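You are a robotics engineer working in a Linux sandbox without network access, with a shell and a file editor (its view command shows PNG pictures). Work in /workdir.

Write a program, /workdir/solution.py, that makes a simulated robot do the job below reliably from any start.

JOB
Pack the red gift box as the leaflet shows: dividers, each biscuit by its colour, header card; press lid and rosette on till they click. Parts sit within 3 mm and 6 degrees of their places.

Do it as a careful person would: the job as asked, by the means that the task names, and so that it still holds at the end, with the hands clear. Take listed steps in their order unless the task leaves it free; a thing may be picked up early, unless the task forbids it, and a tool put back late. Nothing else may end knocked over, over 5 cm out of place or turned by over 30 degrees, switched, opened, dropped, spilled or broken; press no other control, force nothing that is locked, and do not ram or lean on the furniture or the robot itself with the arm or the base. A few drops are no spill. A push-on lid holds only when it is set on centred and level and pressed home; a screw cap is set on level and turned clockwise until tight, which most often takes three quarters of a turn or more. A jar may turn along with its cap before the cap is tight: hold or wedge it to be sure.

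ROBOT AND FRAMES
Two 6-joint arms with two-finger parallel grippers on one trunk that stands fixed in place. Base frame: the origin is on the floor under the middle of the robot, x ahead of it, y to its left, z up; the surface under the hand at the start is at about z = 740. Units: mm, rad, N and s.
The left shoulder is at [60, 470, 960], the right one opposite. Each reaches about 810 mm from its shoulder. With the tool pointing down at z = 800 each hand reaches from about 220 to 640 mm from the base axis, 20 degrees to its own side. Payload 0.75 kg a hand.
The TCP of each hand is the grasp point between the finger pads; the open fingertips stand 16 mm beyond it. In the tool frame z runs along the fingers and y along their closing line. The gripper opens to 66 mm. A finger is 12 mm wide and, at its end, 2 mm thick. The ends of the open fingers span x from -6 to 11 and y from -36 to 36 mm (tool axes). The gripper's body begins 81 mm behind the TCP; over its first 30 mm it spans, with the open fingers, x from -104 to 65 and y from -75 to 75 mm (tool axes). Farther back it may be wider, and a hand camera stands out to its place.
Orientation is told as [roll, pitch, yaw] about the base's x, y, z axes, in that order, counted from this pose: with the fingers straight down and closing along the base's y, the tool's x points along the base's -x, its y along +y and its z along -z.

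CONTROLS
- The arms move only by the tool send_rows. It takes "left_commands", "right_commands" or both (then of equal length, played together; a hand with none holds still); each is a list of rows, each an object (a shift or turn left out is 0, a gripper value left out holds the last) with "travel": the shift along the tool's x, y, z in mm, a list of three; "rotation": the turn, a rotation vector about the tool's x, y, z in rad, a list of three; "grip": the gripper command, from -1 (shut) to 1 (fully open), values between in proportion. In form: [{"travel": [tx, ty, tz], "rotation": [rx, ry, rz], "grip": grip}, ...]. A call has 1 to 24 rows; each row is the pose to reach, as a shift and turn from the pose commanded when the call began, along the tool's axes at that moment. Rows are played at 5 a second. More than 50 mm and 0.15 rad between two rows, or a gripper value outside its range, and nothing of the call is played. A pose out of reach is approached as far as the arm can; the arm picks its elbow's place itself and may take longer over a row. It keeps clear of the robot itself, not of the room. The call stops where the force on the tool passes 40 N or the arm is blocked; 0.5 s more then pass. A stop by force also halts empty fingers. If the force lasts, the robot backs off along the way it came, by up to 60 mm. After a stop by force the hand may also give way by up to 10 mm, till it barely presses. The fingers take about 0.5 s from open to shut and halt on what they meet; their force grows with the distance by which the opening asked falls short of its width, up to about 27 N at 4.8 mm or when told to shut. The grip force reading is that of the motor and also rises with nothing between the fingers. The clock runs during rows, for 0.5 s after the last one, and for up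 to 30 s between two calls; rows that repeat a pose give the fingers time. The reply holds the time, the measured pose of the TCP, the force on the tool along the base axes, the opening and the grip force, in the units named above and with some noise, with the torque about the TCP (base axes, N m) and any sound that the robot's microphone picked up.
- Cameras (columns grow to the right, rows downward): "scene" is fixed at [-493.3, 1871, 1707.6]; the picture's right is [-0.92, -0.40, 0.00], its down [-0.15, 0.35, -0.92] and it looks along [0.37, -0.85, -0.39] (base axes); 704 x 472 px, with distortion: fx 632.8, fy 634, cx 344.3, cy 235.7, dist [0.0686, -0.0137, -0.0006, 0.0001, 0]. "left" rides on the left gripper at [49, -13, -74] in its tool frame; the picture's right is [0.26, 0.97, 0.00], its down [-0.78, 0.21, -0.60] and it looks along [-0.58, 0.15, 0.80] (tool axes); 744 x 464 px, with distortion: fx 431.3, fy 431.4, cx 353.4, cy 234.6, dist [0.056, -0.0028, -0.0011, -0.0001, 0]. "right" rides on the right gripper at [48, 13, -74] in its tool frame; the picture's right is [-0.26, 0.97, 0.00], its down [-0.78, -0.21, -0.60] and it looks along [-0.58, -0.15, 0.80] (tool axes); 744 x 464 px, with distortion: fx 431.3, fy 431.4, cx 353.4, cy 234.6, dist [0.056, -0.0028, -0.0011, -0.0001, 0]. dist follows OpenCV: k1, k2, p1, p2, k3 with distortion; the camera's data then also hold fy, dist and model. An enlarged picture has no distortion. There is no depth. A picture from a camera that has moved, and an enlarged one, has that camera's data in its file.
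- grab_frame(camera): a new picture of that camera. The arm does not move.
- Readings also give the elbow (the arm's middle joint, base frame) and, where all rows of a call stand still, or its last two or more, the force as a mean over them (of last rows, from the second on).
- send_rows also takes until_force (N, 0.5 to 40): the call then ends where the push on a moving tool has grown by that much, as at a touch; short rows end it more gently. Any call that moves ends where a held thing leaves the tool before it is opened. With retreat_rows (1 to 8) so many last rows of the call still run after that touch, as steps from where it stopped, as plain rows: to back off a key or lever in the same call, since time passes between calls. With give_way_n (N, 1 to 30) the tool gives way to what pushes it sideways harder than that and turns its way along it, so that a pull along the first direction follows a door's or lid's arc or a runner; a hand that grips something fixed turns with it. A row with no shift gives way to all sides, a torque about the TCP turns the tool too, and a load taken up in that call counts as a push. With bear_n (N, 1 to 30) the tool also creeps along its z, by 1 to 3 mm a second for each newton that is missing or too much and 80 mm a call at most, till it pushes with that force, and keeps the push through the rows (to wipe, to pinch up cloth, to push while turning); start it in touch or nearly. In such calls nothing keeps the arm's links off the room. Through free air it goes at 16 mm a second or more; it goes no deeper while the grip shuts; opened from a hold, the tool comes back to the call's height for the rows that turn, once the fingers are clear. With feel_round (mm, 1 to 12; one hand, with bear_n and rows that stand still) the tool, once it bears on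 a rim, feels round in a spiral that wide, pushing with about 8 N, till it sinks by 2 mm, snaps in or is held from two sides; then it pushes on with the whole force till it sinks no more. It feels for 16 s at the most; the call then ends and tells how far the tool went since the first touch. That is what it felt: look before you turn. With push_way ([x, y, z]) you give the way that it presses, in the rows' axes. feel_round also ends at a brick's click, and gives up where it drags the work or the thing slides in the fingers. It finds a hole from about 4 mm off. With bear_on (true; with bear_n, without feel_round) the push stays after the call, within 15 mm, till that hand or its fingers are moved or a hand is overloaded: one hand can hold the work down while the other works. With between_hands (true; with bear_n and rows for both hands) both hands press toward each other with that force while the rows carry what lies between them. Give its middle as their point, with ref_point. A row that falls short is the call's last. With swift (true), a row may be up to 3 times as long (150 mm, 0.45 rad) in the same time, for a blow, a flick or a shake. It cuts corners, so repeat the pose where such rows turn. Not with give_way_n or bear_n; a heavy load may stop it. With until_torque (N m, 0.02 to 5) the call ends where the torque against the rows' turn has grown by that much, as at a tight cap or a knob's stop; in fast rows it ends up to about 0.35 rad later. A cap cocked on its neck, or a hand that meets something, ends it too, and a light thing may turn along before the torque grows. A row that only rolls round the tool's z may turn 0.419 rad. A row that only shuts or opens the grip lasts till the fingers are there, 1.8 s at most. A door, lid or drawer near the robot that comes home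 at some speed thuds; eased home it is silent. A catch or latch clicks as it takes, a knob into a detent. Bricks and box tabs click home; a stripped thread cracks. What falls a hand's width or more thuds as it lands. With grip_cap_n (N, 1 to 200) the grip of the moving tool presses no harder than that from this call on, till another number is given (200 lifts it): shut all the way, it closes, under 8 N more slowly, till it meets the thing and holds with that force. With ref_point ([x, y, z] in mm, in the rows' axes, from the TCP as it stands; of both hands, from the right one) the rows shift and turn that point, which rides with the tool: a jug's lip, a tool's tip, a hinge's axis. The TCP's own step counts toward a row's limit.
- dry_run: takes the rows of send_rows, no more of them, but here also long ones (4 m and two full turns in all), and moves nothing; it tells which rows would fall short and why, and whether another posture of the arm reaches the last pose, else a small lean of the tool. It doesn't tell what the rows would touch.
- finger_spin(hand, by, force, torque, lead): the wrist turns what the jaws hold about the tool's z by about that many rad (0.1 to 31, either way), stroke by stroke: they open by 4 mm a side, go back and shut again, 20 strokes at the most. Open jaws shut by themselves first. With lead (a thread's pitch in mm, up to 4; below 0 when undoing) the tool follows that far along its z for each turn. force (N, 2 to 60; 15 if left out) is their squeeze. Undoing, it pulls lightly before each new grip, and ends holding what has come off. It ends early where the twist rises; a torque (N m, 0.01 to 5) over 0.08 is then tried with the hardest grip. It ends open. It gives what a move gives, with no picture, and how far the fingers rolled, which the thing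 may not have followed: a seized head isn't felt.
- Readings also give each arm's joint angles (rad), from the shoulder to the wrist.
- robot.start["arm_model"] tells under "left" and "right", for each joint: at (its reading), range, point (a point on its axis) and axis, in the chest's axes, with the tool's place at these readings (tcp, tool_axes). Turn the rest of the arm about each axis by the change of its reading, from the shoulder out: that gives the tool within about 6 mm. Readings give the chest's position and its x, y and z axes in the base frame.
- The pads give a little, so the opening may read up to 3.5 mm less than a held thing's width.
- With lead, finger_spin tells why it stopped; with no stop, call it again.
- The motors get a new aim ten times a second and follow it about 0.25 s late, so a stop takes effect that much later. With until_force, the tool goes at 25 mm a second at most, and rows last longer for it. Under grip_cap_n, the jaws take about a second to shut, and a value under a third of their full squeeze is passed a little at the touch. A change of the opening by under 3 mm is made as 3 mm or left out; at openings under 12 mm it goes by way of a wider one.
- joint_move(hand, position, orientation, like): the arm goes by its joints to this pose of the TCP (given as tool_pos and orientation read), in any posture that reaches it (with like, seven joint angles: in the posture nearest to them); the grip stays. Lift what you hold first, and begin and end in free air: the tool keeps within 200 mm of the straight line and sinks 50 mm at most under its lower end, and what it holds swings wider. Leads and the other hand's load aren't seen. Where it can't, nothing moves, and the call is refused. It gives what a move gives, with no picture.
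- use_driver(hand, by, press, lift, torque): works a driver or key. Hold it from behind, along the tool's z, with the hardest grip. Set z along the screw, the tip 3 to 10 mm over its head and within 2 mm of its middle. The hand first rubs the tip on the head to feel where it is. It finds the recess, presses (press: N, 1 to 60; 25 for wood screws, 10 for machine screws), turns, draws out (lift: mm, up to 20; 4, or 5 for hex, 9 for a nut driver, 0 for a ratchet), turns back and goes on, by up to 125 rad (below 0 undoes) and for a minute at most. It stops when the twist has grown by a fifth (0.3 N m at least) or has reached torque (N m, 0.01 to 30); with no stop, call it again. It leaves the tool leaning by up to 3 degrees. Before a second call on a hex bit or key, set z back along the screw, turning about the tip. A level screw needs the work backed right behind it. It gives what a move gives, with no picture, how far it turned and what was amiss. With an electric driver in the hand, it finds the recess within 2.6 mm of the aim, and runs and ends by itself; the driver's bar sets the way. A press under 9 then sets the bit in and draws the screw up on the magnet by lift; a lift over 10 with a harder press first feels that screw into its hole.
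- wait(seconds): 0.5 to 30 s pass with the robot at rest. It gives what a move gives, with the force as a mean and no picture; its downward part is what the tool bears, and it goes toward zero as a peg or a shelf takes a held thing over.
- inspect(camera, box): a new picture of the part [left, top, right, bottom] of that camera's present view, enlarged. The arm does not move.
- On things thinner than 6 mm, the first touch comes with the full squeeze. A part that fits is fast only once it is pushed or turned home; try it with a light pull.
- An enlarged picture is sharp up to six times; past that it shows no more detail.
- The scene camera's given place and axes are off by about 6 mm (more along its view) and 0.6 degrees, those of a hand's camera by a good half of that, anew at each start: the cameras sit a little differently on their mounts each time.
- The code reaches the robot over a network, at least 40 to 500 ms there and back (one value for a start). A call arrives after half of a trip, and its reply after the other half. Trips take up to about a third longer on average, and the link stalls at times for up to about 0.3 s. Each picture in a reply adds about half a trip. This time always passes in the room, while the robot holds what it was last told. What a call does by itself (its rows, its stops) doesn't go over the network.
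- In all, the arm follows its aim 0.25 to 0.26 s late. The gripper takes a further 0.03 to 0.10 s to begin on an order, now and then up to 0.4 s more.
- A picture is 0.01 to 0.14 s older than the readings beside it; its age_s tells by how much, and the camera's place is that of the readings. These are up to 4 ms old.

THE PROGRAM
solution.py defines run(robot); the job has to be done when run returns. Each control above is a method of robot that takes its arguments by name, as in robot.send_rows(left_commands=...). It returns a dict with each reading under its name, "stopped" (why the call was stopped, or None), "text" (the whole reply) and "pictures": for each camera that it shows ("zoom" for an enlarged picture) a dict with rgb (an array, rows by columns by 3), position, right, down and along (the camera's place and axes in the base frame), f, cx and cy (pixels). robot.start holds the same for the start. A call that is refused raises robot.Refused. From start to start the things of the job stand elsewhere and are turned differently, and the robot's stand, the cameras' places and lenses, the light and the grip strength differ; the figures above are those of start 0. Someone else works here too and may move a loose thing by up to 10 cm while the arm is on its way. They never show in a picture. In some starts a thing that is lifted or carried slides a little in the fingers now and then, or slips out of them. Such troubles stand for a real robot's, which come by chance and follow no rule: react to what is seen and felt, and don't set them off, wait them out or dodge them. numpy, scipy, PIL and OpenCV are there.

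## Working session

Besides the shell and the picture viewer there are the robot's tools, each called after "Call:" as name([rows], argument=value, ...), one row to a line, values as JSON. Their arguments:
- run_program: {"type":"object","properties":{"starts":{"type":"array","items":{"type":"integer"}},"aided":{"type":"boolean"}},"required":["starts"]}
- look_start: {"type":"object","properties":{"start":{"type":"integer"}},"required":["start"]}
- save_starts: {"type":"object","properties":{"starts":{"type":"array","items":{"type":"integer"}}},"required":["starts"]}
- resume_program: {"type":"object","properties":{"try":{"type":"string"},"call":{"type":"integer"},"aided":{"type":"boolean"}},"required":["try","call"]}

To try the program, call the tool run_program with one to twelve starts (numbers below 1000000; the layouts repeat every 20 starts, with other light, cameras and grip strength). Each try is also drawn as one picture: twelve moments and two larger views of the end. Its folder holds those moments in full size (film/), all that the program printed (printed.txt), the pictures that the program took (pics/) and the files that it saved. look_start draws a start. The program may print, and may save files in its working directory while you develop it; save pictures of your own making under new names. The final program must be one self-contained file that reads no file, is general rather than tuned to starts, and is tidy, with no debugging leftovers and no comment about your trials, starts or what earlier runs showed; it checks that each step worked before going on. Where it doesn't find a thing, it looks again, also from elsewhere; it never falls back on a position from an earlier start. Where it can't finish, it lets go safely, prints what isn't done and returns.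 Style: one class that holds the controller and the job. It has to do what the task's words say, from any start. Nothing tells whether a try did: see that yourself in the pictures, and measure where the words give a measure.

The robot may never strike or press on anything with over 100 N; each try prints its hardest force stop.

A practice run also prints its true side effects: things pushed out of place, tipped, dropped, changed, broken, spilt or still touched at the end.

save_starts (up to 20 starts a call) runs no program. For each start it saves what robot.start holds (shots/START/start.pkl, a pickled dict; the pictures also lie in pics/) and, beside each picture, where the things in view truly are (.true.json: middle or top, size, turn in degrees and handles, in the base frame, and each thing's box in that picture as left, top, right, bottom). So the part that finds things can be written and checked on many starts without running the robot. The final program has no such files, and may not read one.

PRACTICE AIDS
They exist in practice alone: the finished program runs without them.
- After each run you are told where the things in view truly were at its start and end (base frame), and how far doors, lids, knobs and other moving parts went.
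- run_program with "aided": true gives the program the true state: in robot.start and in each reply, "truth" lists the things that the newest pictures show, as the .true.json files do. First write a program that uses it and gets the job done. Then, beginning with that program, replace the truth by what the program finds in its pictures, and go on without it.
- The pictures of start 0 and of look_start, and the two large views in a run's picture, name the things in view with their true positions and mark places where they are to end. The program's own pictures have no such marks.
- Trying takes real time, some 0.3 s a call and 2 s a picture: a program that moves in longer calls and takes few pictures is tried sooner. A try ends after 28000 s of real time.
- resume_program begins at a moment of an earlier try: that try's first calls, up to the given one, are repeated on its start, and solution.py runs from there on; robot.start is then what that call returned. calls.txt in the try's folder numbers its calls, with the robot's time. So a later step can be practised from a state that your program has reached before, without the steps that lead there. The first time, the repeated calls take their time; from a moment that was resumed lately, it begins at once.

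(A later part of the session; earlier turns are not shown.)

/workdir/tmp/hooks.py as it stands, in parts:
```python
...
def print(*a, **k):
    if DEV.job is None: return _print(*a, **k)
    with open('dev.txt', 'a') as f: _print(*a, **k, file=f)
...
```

View /workdir/runs/062_start2022/film.png

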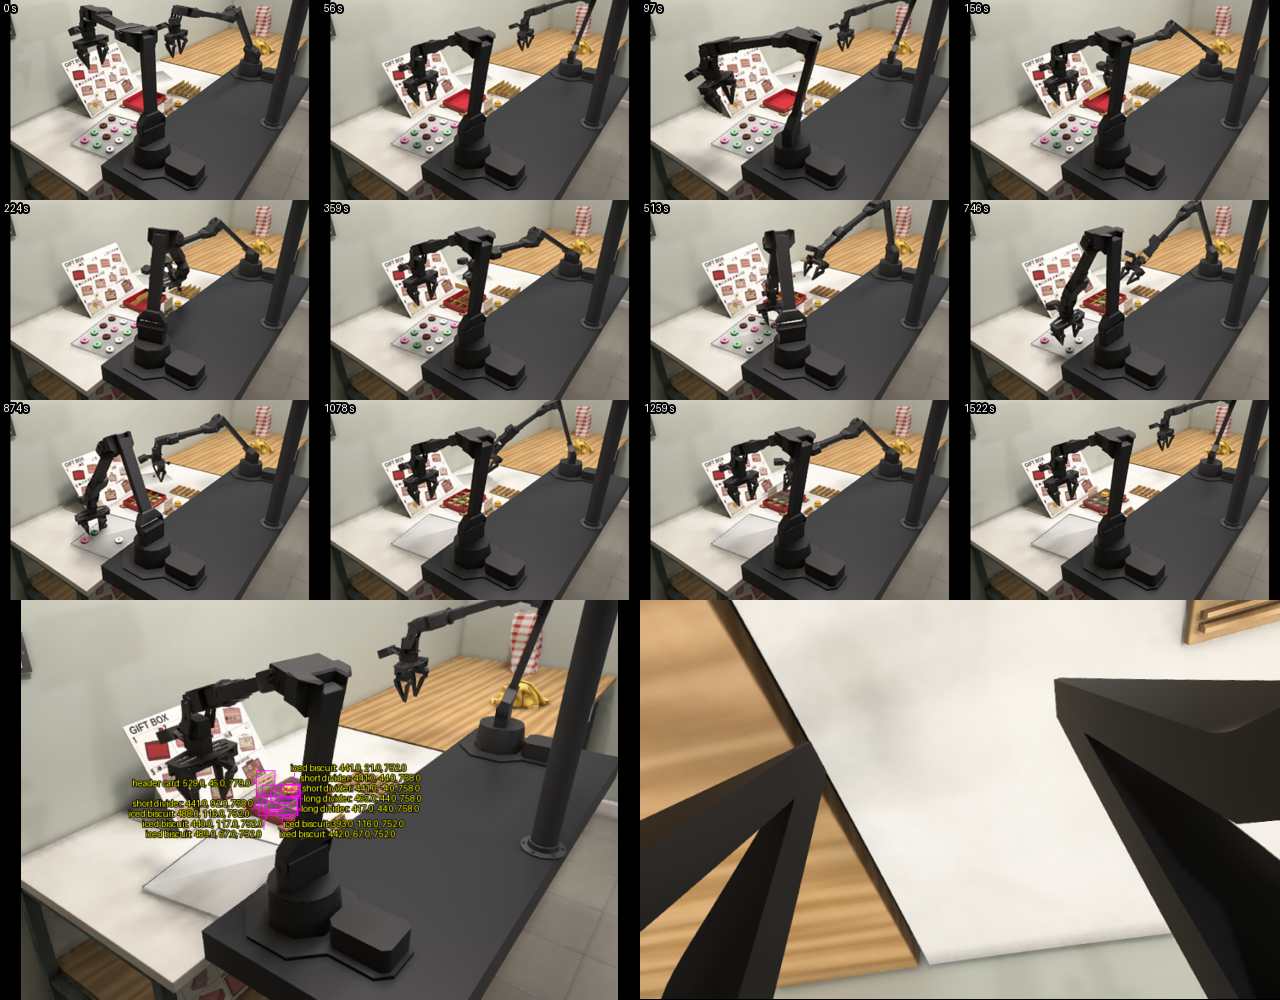

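View /workdir/tmp/a.jpg

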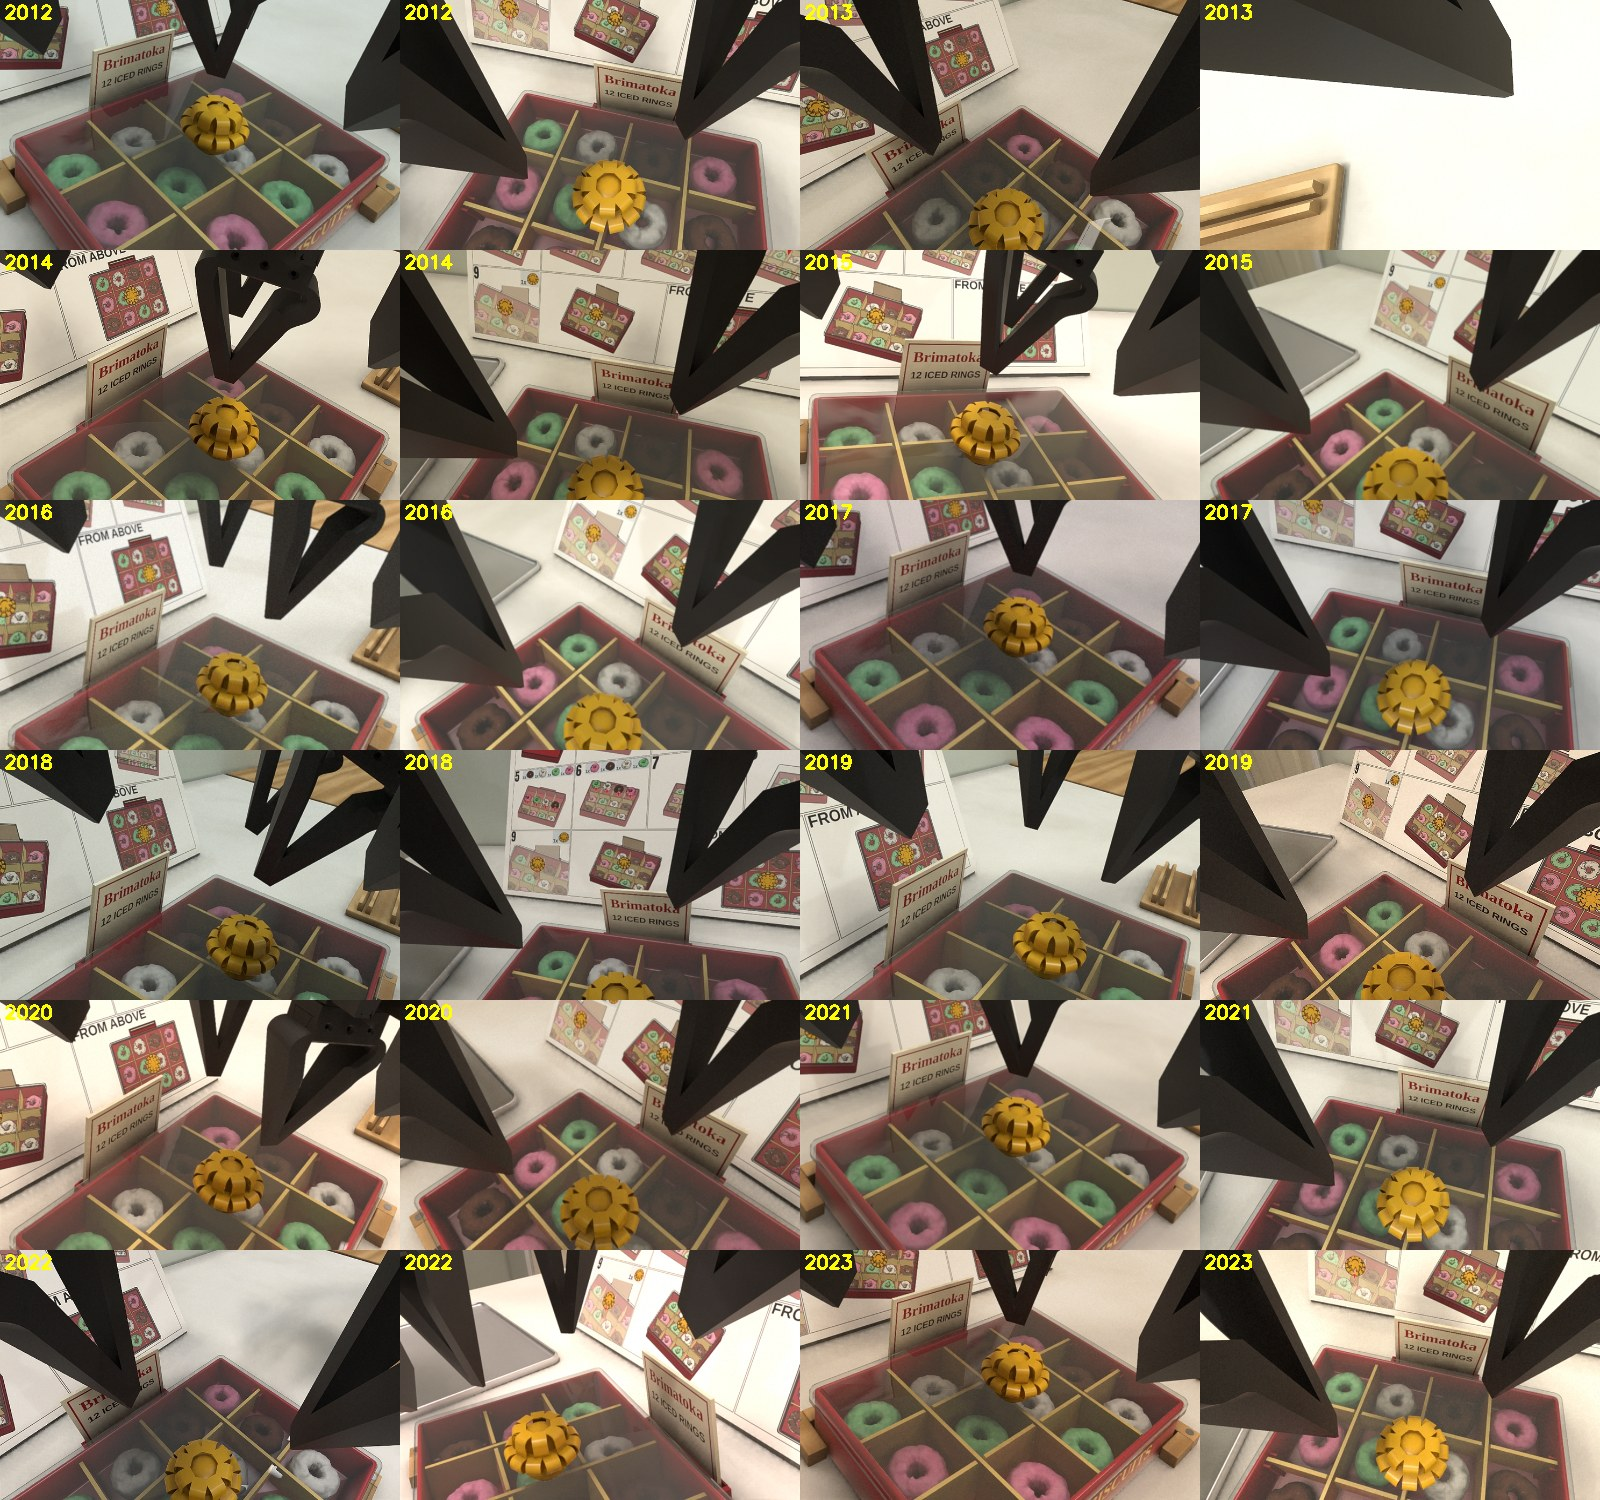

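```bash
cd /workdir && cat > tmp/chk.py <<'EOF'
import numpy as np
D={
2012:([(514,-155),(466,-155),(490,-106),(490,-154),(490,-203)],[(443,-83),(442,-131),(442,-179),(490,-178),(490,-82),(490,-130),(539,-130),(490,-227),(538,-82),(443,-227),(538,-178)]),
2013:([(416,44),(464,44),(440,-4),(440,92),(440,44)],[(393,116),(392,19),(441,21),(440,116),(440,68),(489,68),(489,19),(488,116),(392,-28),(441,-29),(488,-29)]),
2014:([(514,-57),(466,-57),(490,-106),(490,-57),(491,-9)],[(443,14),(442,-34),(491,-33),(443,-130),(539,-129),(539,14),(490,-82),(491,-128),(442,-82),(538,-33),(540,-81)]),
2015:([(469,-5),(517,-5),(492,43),(492,-5),(493,-53)],[(445,66),(493,66),(444,-30),(540,19),(445,17),(493,20),(492,-28),(542,-29),(540,69),(444,-77),(493,-78)]),
2016:([(465,-56),(416,-56),(441,-104),(440,-56),(440,-8)],[(393,15),(489,-128),(441,-33),(392,-129),(394,-34),(393,-80),(489,-31),(440,-129),(488,16),(440,-80),(489,-79)]),
2017:([(466,-154),(417,-154),(441,-202),(442,-106),(442,-154)],[(490,-178),(394,-129),(394,-179),(442,-178),(443,-84),(442,-131),(490,-130),(392,-82),(491,-82),(394,-226),(441,-226)]),
2018:([(517,-5),(565,-5),(541,43),(541,-53),(541,-5)],[(493,68),(492,19),(540,19),(493,-76),(542,66),(589,67),(588,18),(588,-29),(493,-30),(540,-30),(541,-77)]),
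2019:([(514,-6),(466,-7),(490,41),(490,-7),(490,-54)],[(443,64),(538,-78),(442,-31),(538,16),(491,64),(540,66),(490,-30),(538,-31),(490,16),(442,-78),(489,-78)]),
2020:([(418,-56),(466,-56),(442,-104),(442,-56),(442,-8)],[(396,16),(395,-33),(491,16),(394,-129),(490,-128),(443,-32),(491,-30),(442,-128),(394,-81),(442,-80),(491,-80)]),
2021:([(465,-107),(416,-107),(441,-156),(441,-59),(441,-107)],[(393,-35),(393,-83),(490,-35),(394,-178),(442,-34),(393,-132),(441,-130),(441,-179),(442,-82),(491,-81),(490,-130)]),
2022:([(417,44),(465,44),(441,-4),(441,92),(441,44)],[(393,116),(394,67),(441,21),(440,117),(442,67),(489,67),(490,19),(488,116),(441,-28),(489,-29)]),
2023:([(466,-105),(418,-105),(442,-153),(442,-56),(442,-105)],[(394,-32),(393,-81),(393,-128),(443,-129),(491,-177),(491,-32),(490,-80),(441,-178),(441,-80),(394,-178),(491,-128)]),
}
for s,(d,b) in D.items():
    c=np.mean(d,0); p=np.array(b)-c
    q=np.column_stack([np.round(p[:,0]/48)*48,np.round((p[:,1]-24)/48)*48+24])
    print(s,c,len({tuple(x) for x in q}),np.sort(np.hypot(*(p-q).T))[::-1][:3].round(1))
EOF
python tmp/chk.py
```

```text
2012 [ 490.  -154.6] 11 [1.2 1.1 1.1]
2013 [440.  44.] 11 [1.4 1.4 1.4]
2014 [490.2 -57.2] 11 [1.8 1.4 1.1]
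2015 [492.6  -5. ] 11 [2.1 2.  1.4]
2016 [440.4 -56. ] 11 [2.6 1.2 1.2]
2017 [ 441.6 -154. ] 11 [2.4 1.6 1.4]
2018 [541.  -5.] 11 [1.4 1.4 1.4]
2019 [490.   -6.6] 11 [2.1 1.7 1.7]
2020 [442. -56.] 11 [2.2 2.  1.4]
2021 [ 440.8 -107.2] 11 [3.1 1.7 1.7]
2022 [441.  44.] 10 [1.4 1.4 1.4]
2023 [ 442.  -104.8] 11 [1.6 1.3 1.3]
```

```bash
cd /workdir && grep -n "    def \|^def \|^class " solution.py | sed -n 55,260p | awk -F'def |class ' '{printf "%s%s; ", $1, $2}' | sed 's/  */ /g' | fold -w 4000; echo; wc -l src/*.py
```

```text
397: outline(eye):; 400: at(x, y, z):; 410:box_outline(eye):; 422:divider_outline(thing, eye):; 435:card_outline(thing, eye):; 450:biscuit_outline(thing, eye):; 455:lid_outline(thing, eye):; 460:rosette_outline(thing, eye):; 466:colours_at(view, points):; 473:level_grid(area, height, cell=CELL):; 479:plan_view(view, points):; 486:blobs(views, area, heights, test, share=0.7):; 503:edge_field(view, points):; 512:bare_spots(views, area, radius):; 524:spot_box(views):; 544:spot_leaflet(views, box):; 548: inks(frame, points):; 563:spot_dividers(views, area, kind):; 583:spot_card(views, area, kind):; 592:spot_rosette(views, area, kind):; 598:spot_lid(views, area, kind):; 609: score(yaw):; 619:spot_biscuits(views, area, kind):; 641:spot_hole(views, place):; 655:grasps(height, offsets, tilts, yaws, cost=0.0):; 735:leaned(place, angle):; 741:lean_cost(angle):; 745:cocked(place, side, angle, inset):; 751:leaflet_steps():; 753: step(kind, x, y, z, yaw=0.0, colour=None):; 777:read_pose(reply, name):; 782:make_arm(start, name, first):; 799:forward(arm, joints):; 809:backward(arm, tool, reach=np.inf):; 824:jacobian(arm, joints):; 830:point_jacobian(arm, joints, lever):; 836:sag(arm, joints):; 846:wire(*corners, spacing=14.0):; 853:hand_points(gap):; 867:arm_points(arm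, joints):; 877:block(frame, half, middle=(0, 0, 0)):; 881:clearance(points, blocks):; 890:crossed(eye, points, blocks, reach):; 925:in_air(frame):; 929:cheapest(plans):; 933:GiftBoxPacker:; 936: __init__(self, robot):; 948: take(self, reply):; 964: other(self, arm):; 967: tool(self, arm, joints=None, state=None):; 972: mount(self, arm, state=None):; 975: box(self, state=None):; 979: joints_for(self, arm, tool, spare=0.0):; 991: synchronise(self, arm):; 1001: send(self, arm, rows, **options):; 1009: play(self, arm, commands):; 1025: follow(self, arm, waypoints, pace=30.0, free=True):; 1050: slide(self, arm, goal, pace=15.0, free=True, rocking=()):; 1066: settle(self, arm, goal, side=0.5, height=1.5, yaw=0.004, tilt=0.015, free=True):; 1085: nudge(self, arm, point, shift):; 1092: withdraw(self, arm, height=HOVER):; 1102: set_opening(self, arm, gap, **options):; 1107: open_wide(self, arm):; 1113: walls(self):; 1120: obstacles(self, without=None):; 1139: body(self, arm):; 1147: apart(self, arm, joints, body, others=None):; 1154: room(self, arm, joints, body, blocks):; 1157: route(self, arm, goal):; 1165: clear(first, second, margin):; 1175: lifted(joints):; 1189: go(self, arm, tool):; 1206: park(self, arm):; 1214: snap(self, arm, points=None):; 1231: camera(self, view, state=None):; 1234: vantage(self, arm, target, away, azimuth, slant, aside=0.45, alone=False):; 1254: bearing(self, arm, place):; 1258: loosen_box(self):; 1262: adopt(self, result):; 1271: calibrate_camera(self, arm):; 1278: layout(state):; 1289: sight_box(self, view, reaches):; 1299: find_box(self):; 1320: calibrate_arm(self, arm):; 1336: prepare(self):; 1358: where(self, thing, state=None):; 1366: attend(self, thing, spread):; 1372: attend_held(self, thing, share=1.0):; 1379: outline(self, thing):; 1385: visible(eye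):; 1394: sight(self, thing, views, reaches, guesses=()):; 1404: layout(state):; 1421: overlook(self, arm, place, swing=0.0, aside=0.45):; 1433: spot(self, kind, views, area):; 1441: note(self, views, area):; 1452: survey(self):; 1462: candidates(self, step):; 1466: all_found(self):; 1470: lose(self, thing):; 1475: landed(self, thing, place):; 1487: search(self):; 1496: effort(self, arm, tips, opening, blocks, others=None):; 1515: plan(self, thing, source, target, arms, giver=None):; 1541: in_box(self, frame):; 1547: corners(self, thing, frame=None):; 1550: observe(self, arm, kind, frame):; 1564: watch(self, thing, reaches, guesses=()):; 1570: miss(self, thing, place):; 1574: height(self, thing, place):; 1582: descend(self, arm, goal, pace):; 1588: close_on(self, plan):; 1592: goal(rise=0.0):; 1618: take_lower(self, thing):; 1623: hold(self, plan):; 1630: pick(self, plan):; 1643: hand_over(self, plan):;
 1663: grips(self, arm, kind):; 1666: check_grip(self, arm):; 1673: release(self, arm, opening):; 1678: goal(self, arm, place, rise=0.0):; 1682: set_down(self, arm, place):; 1694: measure_held(self, arm):; 1703: line_up(self, arm, place):; 1713: sinks(self, arm, place, stage):; 1732: leave(self, arm, thing, place):; 1743: examine(self, things):; 1754: seen(thing):; 1766: touch(self, thing, point):; 1782: stroke(self, thing, point, shift):; 1797: back_out(self, arm, place):; 1801: check_seat(self, arm, thing, place):; 1808: insert(self, arm, place):; 1821: way_in(self, arm, upright):; 1825: cost(lean, side):; 1834: hook_in(self, arm, place, side):; 1846: tuck(self, arm, place):; 1862: stand_up(self, arm, tips, lean):; 1875: lower(self, arm, place):; 1899: centre_biscuits(self, steps):; 1901: shift(step):; 1916: press(self, arm, tool):; 1932: press_on(self, arm, place):; 1964: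 stopovers(self, kind):; 1975: easiest(self, things, target, extra=0.0):; 1981: relay(self, things, stopover, place):; 1996: choose(self, step):; 2007: deliver(self, plan):; 2022: attempt(self, action, *arguments):; 2031: carry_out(self, plan):; 2050: accomplish(self, step):; 2063: pack(self):; 2074: let_go(self, arm):; 2082: work(self):; 2093:run(robot):; 
   136 src/arm.py
    83 src/geo.py
   456 src/job1.py
   138 src/job2.py
   468 src/job3.py
   130 src/job4.py
     4 src/job5.py
   389 src/things.py
   290 src/vis.py
  2094 total
```

```bash
cd /workdir && cat src/job3.py
```

```text
    # ------------------------------------------------------------ planning

    def effort(self, arm, tips, opening, blocks, others=None):
        """What speaks against working with the fingertips at this pose; infinite without reach or room.

        The other arm counts only where its joint angles are given.
        """
        tool, body = tips @ inverse(TIPS), hand_points(opening)
        low, high = (self.joints_for(arm, shifted(tool, rise * Z), SPARE / 2) for rise in (0, HOVER))
        if low is None or high is None:
            return np.inf
        room = clearance(carry(tool, body), blocks)
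        if others is not None:
            wide = hand_points(FULL_OPENING)
            room = min(room, *(self.apart(arm, joints, wide, others) - 12 for joints in (low, high)))
        if room < 1.5:
            return np.inf
        stretch = 0.3 / (low[2] - arm.bend) ** 2 + 0.05 / (arm.limits[1, 1] - low[1])
        tight = any(self.joints_for(arm, shifted(tool, rise * Z), SPARE) is None for rise in (0, HOVER))
        return (low[5] / 2.5) ** 2 + low[3] ** 2 + stretch + 3 * tight + 3 / room

    def plan(self, thing, source, target, arms, giver=None):
        """The easiest way for one of the arms to take a thing from one pose to another, or None.

        The giver's joint angles are those of the other arm, where that holds the thing at the source.
        """
        kind, blocks, plans = thing.kind, self.obstacles(thing), []
        packing = self.in_box(target)
        ends = ((target, kind.set if packing else kind.taken, kind.parting, kind.poised if packing else [pose()], None),
                (source, kind.taken, kind.opening, [pose()], giver))
        for arm, (grasp, cost) in itertools.product(arms, kind.offer if in_air(target) else kind.grasps):
            frames = []
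            cost += sum(2 + 3 * (arm is failed.arm and grasp is failed.grasp) for failed in self.failures
                        if distance(failed.source, source) < 20)
            for frame, yaws, opening, poised, others in ends:
                options = [frame @ pose(axes=about(Z, yaw)) for yaw in yaws]
                efforts = [max(self.effort(arm, option @ each @ grasp, opening, blocks, others) for each in poised)
                           for option in options]
                cost += min(efforts)
                if cost == np.inf:
                    break
                frames.append(options[np.argmin(efforts)])
            else:
                plans.append(Record(cost=cost, arm=arm, thing=thing, grasp=grasp, source=frames[1], meeting=None,
                                    place=inverse(self.box()) @ frames[0]))
        return cheapest(plans)

    def in_box(self, frame):
        over = np.all(np.abs(carry(inverse(self.box()), frame[:3, 3])[:2]) < np.add(BOX.half, (20, 0)))
        return over and not in_air(frame)

    # ------------------------------------------------------------ watching a part

    def corners(self, thing, frame=None):
        return carry(self.where(thing) if frame is None else frame, CORNERS * thing.kind.half)

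    def observe(self, arm, kind, frame):
        """Turns the other hand's camera on a part that will have this pose; on a face, if the part is flat."""
        other, place = self.other(arm), carry(frame, (0 if kind is LID else 25) * Z)
        facing = place - other.base[:3, 3]
        if kind in FLAT:
            facing = frame[:3, 0] * np.sign(frame[:3, 0] @ facing)
        azimuth = np.arctan2(facing[1], facing[0]) + (0.0, 0.3, -0.3)[len(self.failures) % 3]
        tool = self.vantage(other, place, 280 if kind is LID else 220, azimuth, 0.9, 0.33)
        if tool is None:
            raise RuntimeError(f"the {other.name} hand finds no place to watch from")
        away = np.max(np.abs(difference(tool, self.tool(other)) * (1, 1, 1, 200, 200, 200)))
        if away > (60 if kind is BISCUIT else 35):
            self.go(other, tool)

    def watch(self, thing, reaches, guesses=()):
        """Measures a thing at the box with both hands' cameras."""
        box = carry(self.box(), CORNERS * (*BOX.half, 0) + BOX.height * Z)
        points = np.vstack([box, self.corners(thing)])
        return self.sight(thing, [self.snap(arm, points) for arm in self.arms], reaches, guesses)

    def miss(self, thing, place):
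        """Shift and turn of a thing from a place in the box's frame, in that place's axes."""
        return six_of(inverse(self.box() @ place) @ self.where(thing))

    def height(self, thing, place):
        """How far the highest corner of a thing stands over its place. Of the clear lid, only the knob is trusted."""
        if thing.kind is LID:
            return self.miss(thing, place)[2]
        return np.max(self.corners(thing)[:, 2] - self.corners(thing, self.box() @ place)[:, 2])

    # ------------------------------------------------------------ taking and setting

    def descend(self, arm, goal, pace):
        """Slides the empty hand down, and backs off where it lands on something."""
        if not self.slide(arm, goal, pace) or difference(self.tool(arm), goal)[2] > 9:
            self.withdraw(arm)
            raise RuntimeError(f"the {arm.name} hand has landed on something")

    def close_on(self, plan):
        """Aims the plan's hand at the part by sight, and shuts it there. Tells whether the part was seen."""
        arm, thing, kind = plan.arm, plan.thing, plan.thing.kind

        def goal(rise=0.0):
            return shifted(self.where(thing) @ plan.grasp @ inverse(TIPS), rise * Z)

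        self.open_wide(arm)
        self.go(arm, goal(HOVER))
        if kind is CARD:
            self.observe(arm, kind, self.where(thing))
        if thing.arm:
            self.attend_held(thing, 0.3)
        else:
            self.attend(thing, kind.loose)
        lookers, guesses = (self.arms, ALONG_STAND) if kind is CARD else ([arm], ())
        if not self.sight(thing, [self.snap(each) for each in lookers], (12, 7, 3, 1.5, 1), guesses):
            return False
        self.set_opening(arm, kind.opening)
        above = kind.half[2] - plan.grasp[2, 3] + 4
        self.descend(arm, goal(above), 15.0)
        self.settle(arm, goal(above), 1.0, 2.5, 0.015)
        while True:
            self.descend(arm, goal(), 8.0)
            self.settle(arm, goal(), 0.6, 1.2, 0.008)
            self.set_opening(arm, 0.0, grip_cap_n=kind.squeeze)
            if kind is not BISCUIT or arm.gap > BISCUIT_GAP or not self.take_lower(thing):
                return True
            self.set_opening(arm, kind.opening)

    def take_lower(self, thing):
        """Takes a biscuit to lie on the table, not on the tray. Tells whether that is news."""
        height, thing.pose[2, 3] = thing.pose[2, 3], TABLE + BISCUIT.half[2]
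        return height > thing.pose[2, 3] + 2

    def hold(self, plan):
        """Notes that the plan's hand has the part."""
        arm, thing = plan.arm, plan.thing
        held = inverse(self.tool(arm) @ TIPS) @ self.where(thing)
        thing.pose = pose(held[:3, 3] * (1, 0, 1), plan.grasp[:3, :3].T)
        thing.arm, thing.lodged, arm.held = arm, False, thing

    def pick(self, plan):
        arm, thing = plan.arm, plan.thing
        thing.pose, thing.lodged, thing.packed = plan.source.copy(), thing.packed, False
        if thing.kind is BISCUIT and any(distance(failed.source, plan.source) < 20 for failed in self.failures):
            self.take_lower(thing)
        if not self.close_on(plan):
            self.lose(thing)
            raise RuntimeError(f"the {thing.kind.name} is not where it was")
        self.hold(plan)
        self.check_grip(arm)
        self.withdraw(arm)
        self.check_grip(arm)

    def hand_over(self, plan):
        """Passes the held part to the other hand at the plan's meeting place, and makes the plan that hand's."""
        giver, taker, thing = plan.arm, self.other(plan.arm), plan.thing
        self.go(giver, self.goal(giver, plan.meeting))
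        self.observe(giver, thing.kind, self.where(thing))
        self.measure_held(giver)
        self.slide(giver, self.goal(giver, plan.meeting))
        second = self.plan(thing, self.where(thing), self.box() @ plan.place, [taker], giver.joints)
        if second is None:
            raise RuntimeError(f"the {taker.name} hand cannot get at the {thing.kind.name}")
        thing.pose = inverse(self.tool(giver) @ TIPS) @ second.source
        if not (self.close_on(second) and self.grips(taker, thing.kind)):
            self.set_opening(taker, thing.kind.opening)
            self.withdraw(taker)
            raise RuntimeError(f"the {taker.name} hand has missed the {thing.kind.name}")
        self.hold(second)
        giver.held, plan.arm, plan.place, plan.meeting = None, taker, second.place, None
        self.set_opening(giver, 2 * thing.kind.opening)
        self.slide(giver, self.tool(giver) @ pose(-60 * Z))

    def grips(self, arm, kind):
        return max(kind.width - 7, 0.5) < arm.gap < kind.width + 4

    def check_grip(self, arm):
        thing = arm.held
        if not self.grips(arm, thing.kind):
            self.release(arm, thing.kind.opening)
            self.lose(thing)
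            raise RuntimeError(f"the {thing.kind.name} is not between the fingers")

    def release(self, arm, opening):
        thing = arm.held
        thing.pose, thing.arm, arm.held = self.where(thing), None, None
        self.set_opening(arm, opening)

    def goal(self, arm, place, rise=0.0):
        """The tool's pose at which the held part stands this high over a place in the box's frame."""
        return shifted(self.box() @ place @ inverse(TIPS @ arm.held.pose), rise * Z)

    def set_down(self, arm, place):
        """Sets the held part down outside the box."""
        thing = arm.held
        self.go(arm, self.goal(arm, place, HOVER))
        self.slide(arm, self.goal(arm, place, 25))
        self.settle(arm, self.goal(arm, place, 25), 1.0, 3.0, 0.01)
        self.check_grip(arm)
        self.slide(arm, self.goal(arm, place, 1.5), 8.0, free=False)
        self.release(arm, thing.kind.opening)
        self.withdraw(arm)
        thing.pose = self.box() @ place

    def measure_held(self, arm):
        """Finds how the part lies in the fingers, also where it has slid."""
        thing = arm.held
        thing.lodged = False
        self.check_grip(arm)
        self.attend_held(thing)
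        if not self.watch(thing, (10, 6, 3, 1.5, 0.8), SLIPS if thing.kind in FLAT else ()):
            raise RuntimeError(f"the {thing.kind.name} is not seen in the hand")

    def line_up(self, arm, place):
        """Brings the held part to just over the mouth that it has to enter."""
        rise = arm.held.kind.entry + 3
        self.measure_held(arm)
        self.slide(arm, self.goal(arm, place, rise), 6.0)
        self.settle(arm, self.goal(arm, place, rise), 1.0, 2.5, 0.008)
        self.attend_held(arm.held, 0.5)
        self.watch(arm.held, (4, 2, 1, 0.7))
        self.settle(arm, self.goal(arm, place, rise), 0.5, 2.5, 0.004)

    def sinks(self, arm, place, stage):
        """Lowers the held part by one stage, and once more with wider rocking if need be. Tells whether it went in."""
        thing, (rise, limit, *rocking) = arm.held, stage
        goal, thing.lodged = self.goal(arm, place, rise), rise <= 0
        if rise > 0 and thing.kind is not CARD:
            self.settle(arm, self.goal(arm, place, self.miss(thing, place)[2]), 0.7, 3.0, 0.008, 0.04, free=False)
        for push in (1, 2):
            shifts = [(self.box() @ place)[:3, :3] @ shift * push for shift in rocking]
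            if not self.slide(arm, shifted(goal, -3 * (push - 1) * Z), 1.5 if shifts else 2.5, False, shifts):
                return False
            self.loosen_box()
            self.attend(thing, (1, 0.3, 1.5, 0.006, 0.04, 0.006))
            seen = self.watch(thing, (8, 4, 2, 1), PIVOTS) or thing.lodged
            if not seen or np.any(np.abs(self.miss(thing, shifted(place, max(rise, 0) * Z))) > thing.kind.astray):
                return False
            if self.height(thing, place) < limit:
                return True
        return False

    def leave(self, arm, thing, place):
        """Takes the hand off a part that it has let go, and makes sure that the part sits in its place."""
        self.withdraw(arm)
        thing.pose, thing.packed = place, True
        self.loosen_box()
        self.open_wide(arm)
        self.attend(thing, thing.kind.seated)
        if not (self.watch(thing, (6, 3, 1.5, 0.8)) or self.examine([thing])):
            self.lose(thing)
            raise RuntimeError(f"the {thing.kind.name} is not seen in its place")

    def examine(self, things):
        """Measures packed things from above, with one hand after the other. Lists those that were seen."""
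        views, middle = [], np.mean([self.where(thing)[:3, 3] for thing in things], 0)
        for arm in self.arms:
            self.open_wide(arm)
            tool = self.vantage(arm, middle, 200 + 8 * len(things), self.bearing(arm, middle), 0.25, 0.42, alone=True)
            if tool is not None:
                self.go(arm, tool)
                views.append(self.snap(arm))
                self.sight_box(views[-1], (4, 2, 1))

        def seen(thing):
            if thing.kind is not BISCUIT:
                self.attend(thing, thing.kind.seated)
                return self.sight(thing, views, (6, 3, 1.5, 0.8), RAISED)
            place = spot_hole(views, self.where(thing)[:3, 3])
            if place is not None:
                thing.pose = pose(carry(inverse(self.box()), place), thing.pose[:3, :3])
                self.attend(thing, np.multiply(BISCUIT.seated, 0.2))
                self.sight(thing, views, (1.5, 0.8))
            return place is not None
        return [thing for thing in things if views and seen(thing)]

    def touch(self, thing, point):
        """Brings the handier arm's shut fingers to just over a point on a thing. Gives the arm and its pose there."""
        blocks = self.obstacles(thing)
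        choice = cheapest(Record(cost=2 * cost + self.effort(arm, pose(point) @ tips, 0.0, blocks), arm=arm, tips=tips)
                          for arm in self.arms for tips, cost in TOUCHES)
        if choice.cost == np.inf:
            raise RuntimeError(f"no finger gets at the {thing.kind.name}")
        arm, tool = choice.arm, inverse(self.box()) @ pose(point) @ choice.tips @ inverse(TIPS)
        self.open_wide(arm)
        self.go(arm, shifted(self.box() @ tool, HOVER * Z))
        self.sight_box(self.snap(arm), (4, 2, 1))
        self.set_opening(arm, 0.0)
        self.slide(arm, shifted(self.box() @ tool, 4 * Z), 8.0)
        self.settle(arm, shifted(self.box() @ tool, 4 * Z), 1.0, 1.5, 0.05, 0.03)
        return arm, self.box() @ tool

    def stroke(self, thing, point, shift):
        """Lays the fingertips lightly on a point of a thing, and moves them sideways."""
        arm, tool = self.touch(thing, point)
        load = arm.load
        for depth in np.arange(0.0, 6.0, 1.2):
            self.slide(arm, shifted(tool, -depth * Z), 2.0, free=False)
            if arm.load > load + 1.8 and difference(self.tool(arm), tool)[2] > 1 - depth:
                break
        goal = shifted(self.tool(arm), shift - 2 * Z)
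        for _ in range(3):
            if np.linalg.norm(difference(goal, self.tool(arm))[:2]) > 0.8:
                self.slide(arm, goal, 1.0, free=False)
        self.withdraw(arm)
        self.loosen_box()

    def back_out(self, arm, place):
        self.withdraw(arm, HOVER - self.miss(arm.held, place)[2])
        self.loosen_box()

    def check_seat(self, arm, thing, place):
        """Takes the hand off a flat part, and makes sure that the part is down in its slot."""
        self.leave(arm, thing, place)
        if self.height(thing, place) > 3 and self.examine([thing]) and self.height(thing, place) > 3:
            raise RuntimeError(f"the {thing.kind.name} stands too high")
        thing.pose, self.focus = place, None

    def insert(self, arm, place):
        """Sets a divider into its slots."""
        thing, kind = arm.held, arm.held.kind
        self.go(arm, self.goal(arm, place, HOVER))
        self.observe(arm, kind, self.box() @ place)
        for _ in range(5):
            self.line_up(arm, place)
            if all(self.sinks(arm, place, stage) for stage in kind.stages):
                self.release(arm, kind.parting)
                return self.check_seat(arm, thing, place)
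            self.back_out(arm, place)
        raise RuntimeError(f"the {kind.name} does not go in")

    def way_in(self, arm, upright):
        """How far the held card has to lean for the arm to reach its pocket, and which corner goes in first."""
        blocks = self.obstacles(arm.held)

        def cost(lean, side):
            places = (cocked(leaned(upright, lean), side, angle, 0.0) for angle in (CARD_COCK, 0.0))
            efforts = (self.effort(arm, self.goal(arm, place) @ TIPS, 0.0, blocks) for place in places)
            return lean_cost(lean) + max(efforts)

        way = cheapest(Record(cost=cost(lean, side), lean=lean, side=side)
                       for lean in (*CARD_LEANS, CARD_LEANS[-1] + 0.08) for side in (1, -1))
        return way.lean, way.side

    def hook_in(self, arm, place, side):
        """Dips one corner of the card into the pocket and slides it against the pocket's end."""
        entering, against = (cocked(place, side, CARD_COCK, inset) for inset in (3.5, -1.0))
        self.go(arm, self.goal(arm, entering, HOVER))
        self.observe(arm, CARD, self.box() @ place)
        self.line_up(arm, entering)
        self.slide(arm, self.goal(arm, entering, CARD_HOOKED), 2.5, free=False)
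        self.settle(arm, self.goal(arm, entering, CARD_HOOKED), 1.5, 2.5, 0.02, 0.03, free=False)
        corner = 0, side * CARD.half[1], -CARD.half[2]
        now = carry(self.where(arm.held), corner)
        self.nudge(arm, now, (carry(self.box() @ against, corner) - now) * (1, 1, 0))

    def tuck(self, arm, place):
        """Sets the card into its pocket, corner first. Where it has to lean, it is stood up once its foot is in."""
        thing, upright = arm.held, leaned(place, np.arcsin(place[0, 2]))
        for _ in range(5):
            lean, side = self.way_in(arm, upright)
            self.hook_in(arm, leaned(upright, lean), side)
            place = cocked(leaned(upright, lean), side, 0.0, -1.3)
            if all(self.sinks(arm, place, stage) for stage in (CARD.stages[:1] if lean else CARD.stages)):
                tips = inverse(self.box()) @ self.goal(arm, upright, CARD_HOOKED - 2) @ TIPS
                self.release(arm, CARD.parting)
                if lean:
                    self.stand_up(arm, tips, lean)
                return self.check_seat(arm, thing, upright)
            self.back_out(arm, place)
        raise RuntimeError("the card does not go in")

    def stand_up(self, arm, tips, lean):
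        """Pushes the leaning card upright with the near finger, so that it slides home.

        The pose of the tips, in the box's frame, is that at which they would hold the upright card.
        """
        for more in np.arange(0, 0.5, 0.05):
            axes = about(Y, -lean - more) @ tips[:3, :3]
            goal = self.box() @ pose(tips[:3, 3] + (CARD.parting / 2 - 1) * X, axes) @ inverse(TIPS)
            if self.joints_for(arm, goal, SPARE) is not None:
                self.slide(arm, goal, 3.0, free=False)
                self.settle(arm, goal, 1.0, 3.0, 0.03, 0.03, free=False)
                return

    def lower(self, arm, place):
        """Lets a biscuit down into its cell as far as the fingers have room, and lets it go."""
        thing, kind = arm.held, arm.held.kind
        self.go(arm, self.goal(arm, place, HOVER))
        self.observe(arm, kind, self.box() @ place)
        self.measure_held(arm)
        fingers, blocks = hand_points(kind.parting), self.obstacles(thing)
        drop = next(rise for rise in range(40)
                    if rise == 39 or clearance(carry(self.goal(arm, place, rise - 1), fingers), blocks) > 1.5)
        self.slide(arm, self.goal(arm, place, kind.entry))
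        self.settle(arm, self.goal(arm, place, kind.entry), 1.0, 3, 0.02, 0.03)
        self.attend_held(thing, 0.5)
        self.watch(thing, (4, 2, 1, 0.7))
        for _ in range(4):
            self.slide(arm, self.goal(arm, place, drop), 6.0)
            if self.settle(arm, self.goal(arm, place, drop), 0.5, 2.5, 0.03, 0.03, free=False):
                break
            self.slide(arm, self.goal(arm, place, kind.entry), 6.0)
        else:
            raise RuntimeError("the biscuit cannot be held over its place")
        self.check_grip(arm)
        self.release(arm, kind.parting)
        self.leave(arm, thing, place)

    def centre_biscuits(self, steps):
        """Measures these steps' biscuits, and strokes each one that lies off its place towards it."""
        def shift(step):
            return (self.box() @ step.place - self.where(step.thing))[:3, 3] * (1, 1, 0)

        for _ in range(8):
            seen = [id(thing) for thing in self.examine([step.thing for step in steps])]
            steps = [step for step in steps if id(step.thing) not in seen or np.linalg.norm(shift(step)) > BISCUIT_PLAY]
            if not steps:
                return
            for step in steps:
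                if id(step.thing) in seen:
                    top = carry(self.where(step.thing), BISCUIT.half[2] * Z)
                    self.attempt(self.stroke, step.thing, top, shift(step))
                    step.thing.pose = step.place
        raise RuntimeError("a biscuit is not seen to lie in its place")

    def press(self, arm, tool):
        """Pushes straight down at this pose, harder and harder, till something clicks, and eases off again.

        Each joint is commanded on by as much as it gives under the push, so that the fingertips stay where they are.
        """
        clicks, joints, force = self.clicks, self.joints_for(arm, tool), 0.0
        joints = arm.joints if joints is None else joints
        give = point_jacobian(arm, joints, tool[:3, :3] @ TIPS[:3, 3]).T @ -Z / STIFFNESS
        lead = np.where(give > 0, *arm.lead) * (np.abs(give) > 0.3 * np.abs(give).max())
        rest = joints + sag(arm, joints)
        while self.clicks == clicks and max(force, arm.load) < HARDEST_PUSH:
            if not self.play(arm, [rest + lead + (force + more) * give for more in (1, 2, 3, 3, 3)]):
                return
            force += 3
        self.play(arm, [rest + share * (lead + force * give) for share in np.linspace(1, 0, 8)])

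    def press_on(self, arm, place):
        """Sets the lid or the rosette on and presses it home; the rosette, which slides in a grip, on its top."""
        thing, kind, clicks = arm.held, arm.held.kind, self.clicks
        self.go(arm, self.goal(arm, place, HOVER))
        self.observe(arm, kind, self.box() @ place)
        self.slide(arm, self.goal(arm, place, kind.entry + 10))
        for _ in range(5):
            self.line_up(arm, place)
            sunk = all(self.sinks(arm, place, stage) for stage in kind.stages)
            if sunk and kind is LID and self.clicks == clicks:
                self.press(arm, self.tool(arm))
            if self.clicks > clicks or sunk and kind is ROSETTE:
                break
            self.withdraw(arm, kind.entry + 10)
            self.loosen_box()
        else:
            raise RuntimeError(f"the {kind.name} does not go on")
        self.release(arm, kind.parting)
        self.leave(arm, thing, place)
        for _ in range(3):
            if self.clicks == clicks:
                arm, tool = self.touch(thing, carry(self.box() @ place, (kind.half[2] + 2) * Z))
                tool = tool @ pose(-FINGER_CORNER * (tool[2, 0] < -0.1))
                self.slide(arm, tool, 2.0, free=False)
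                self.press(arm, shifted(tool, -2 * Z))
                self.leave(arm, thing, place)
        if self.clicks == clicks:
            raise RuntimeError(f"the {kind.name} does not click home")
        thing.pose, self.focus = place, None
```

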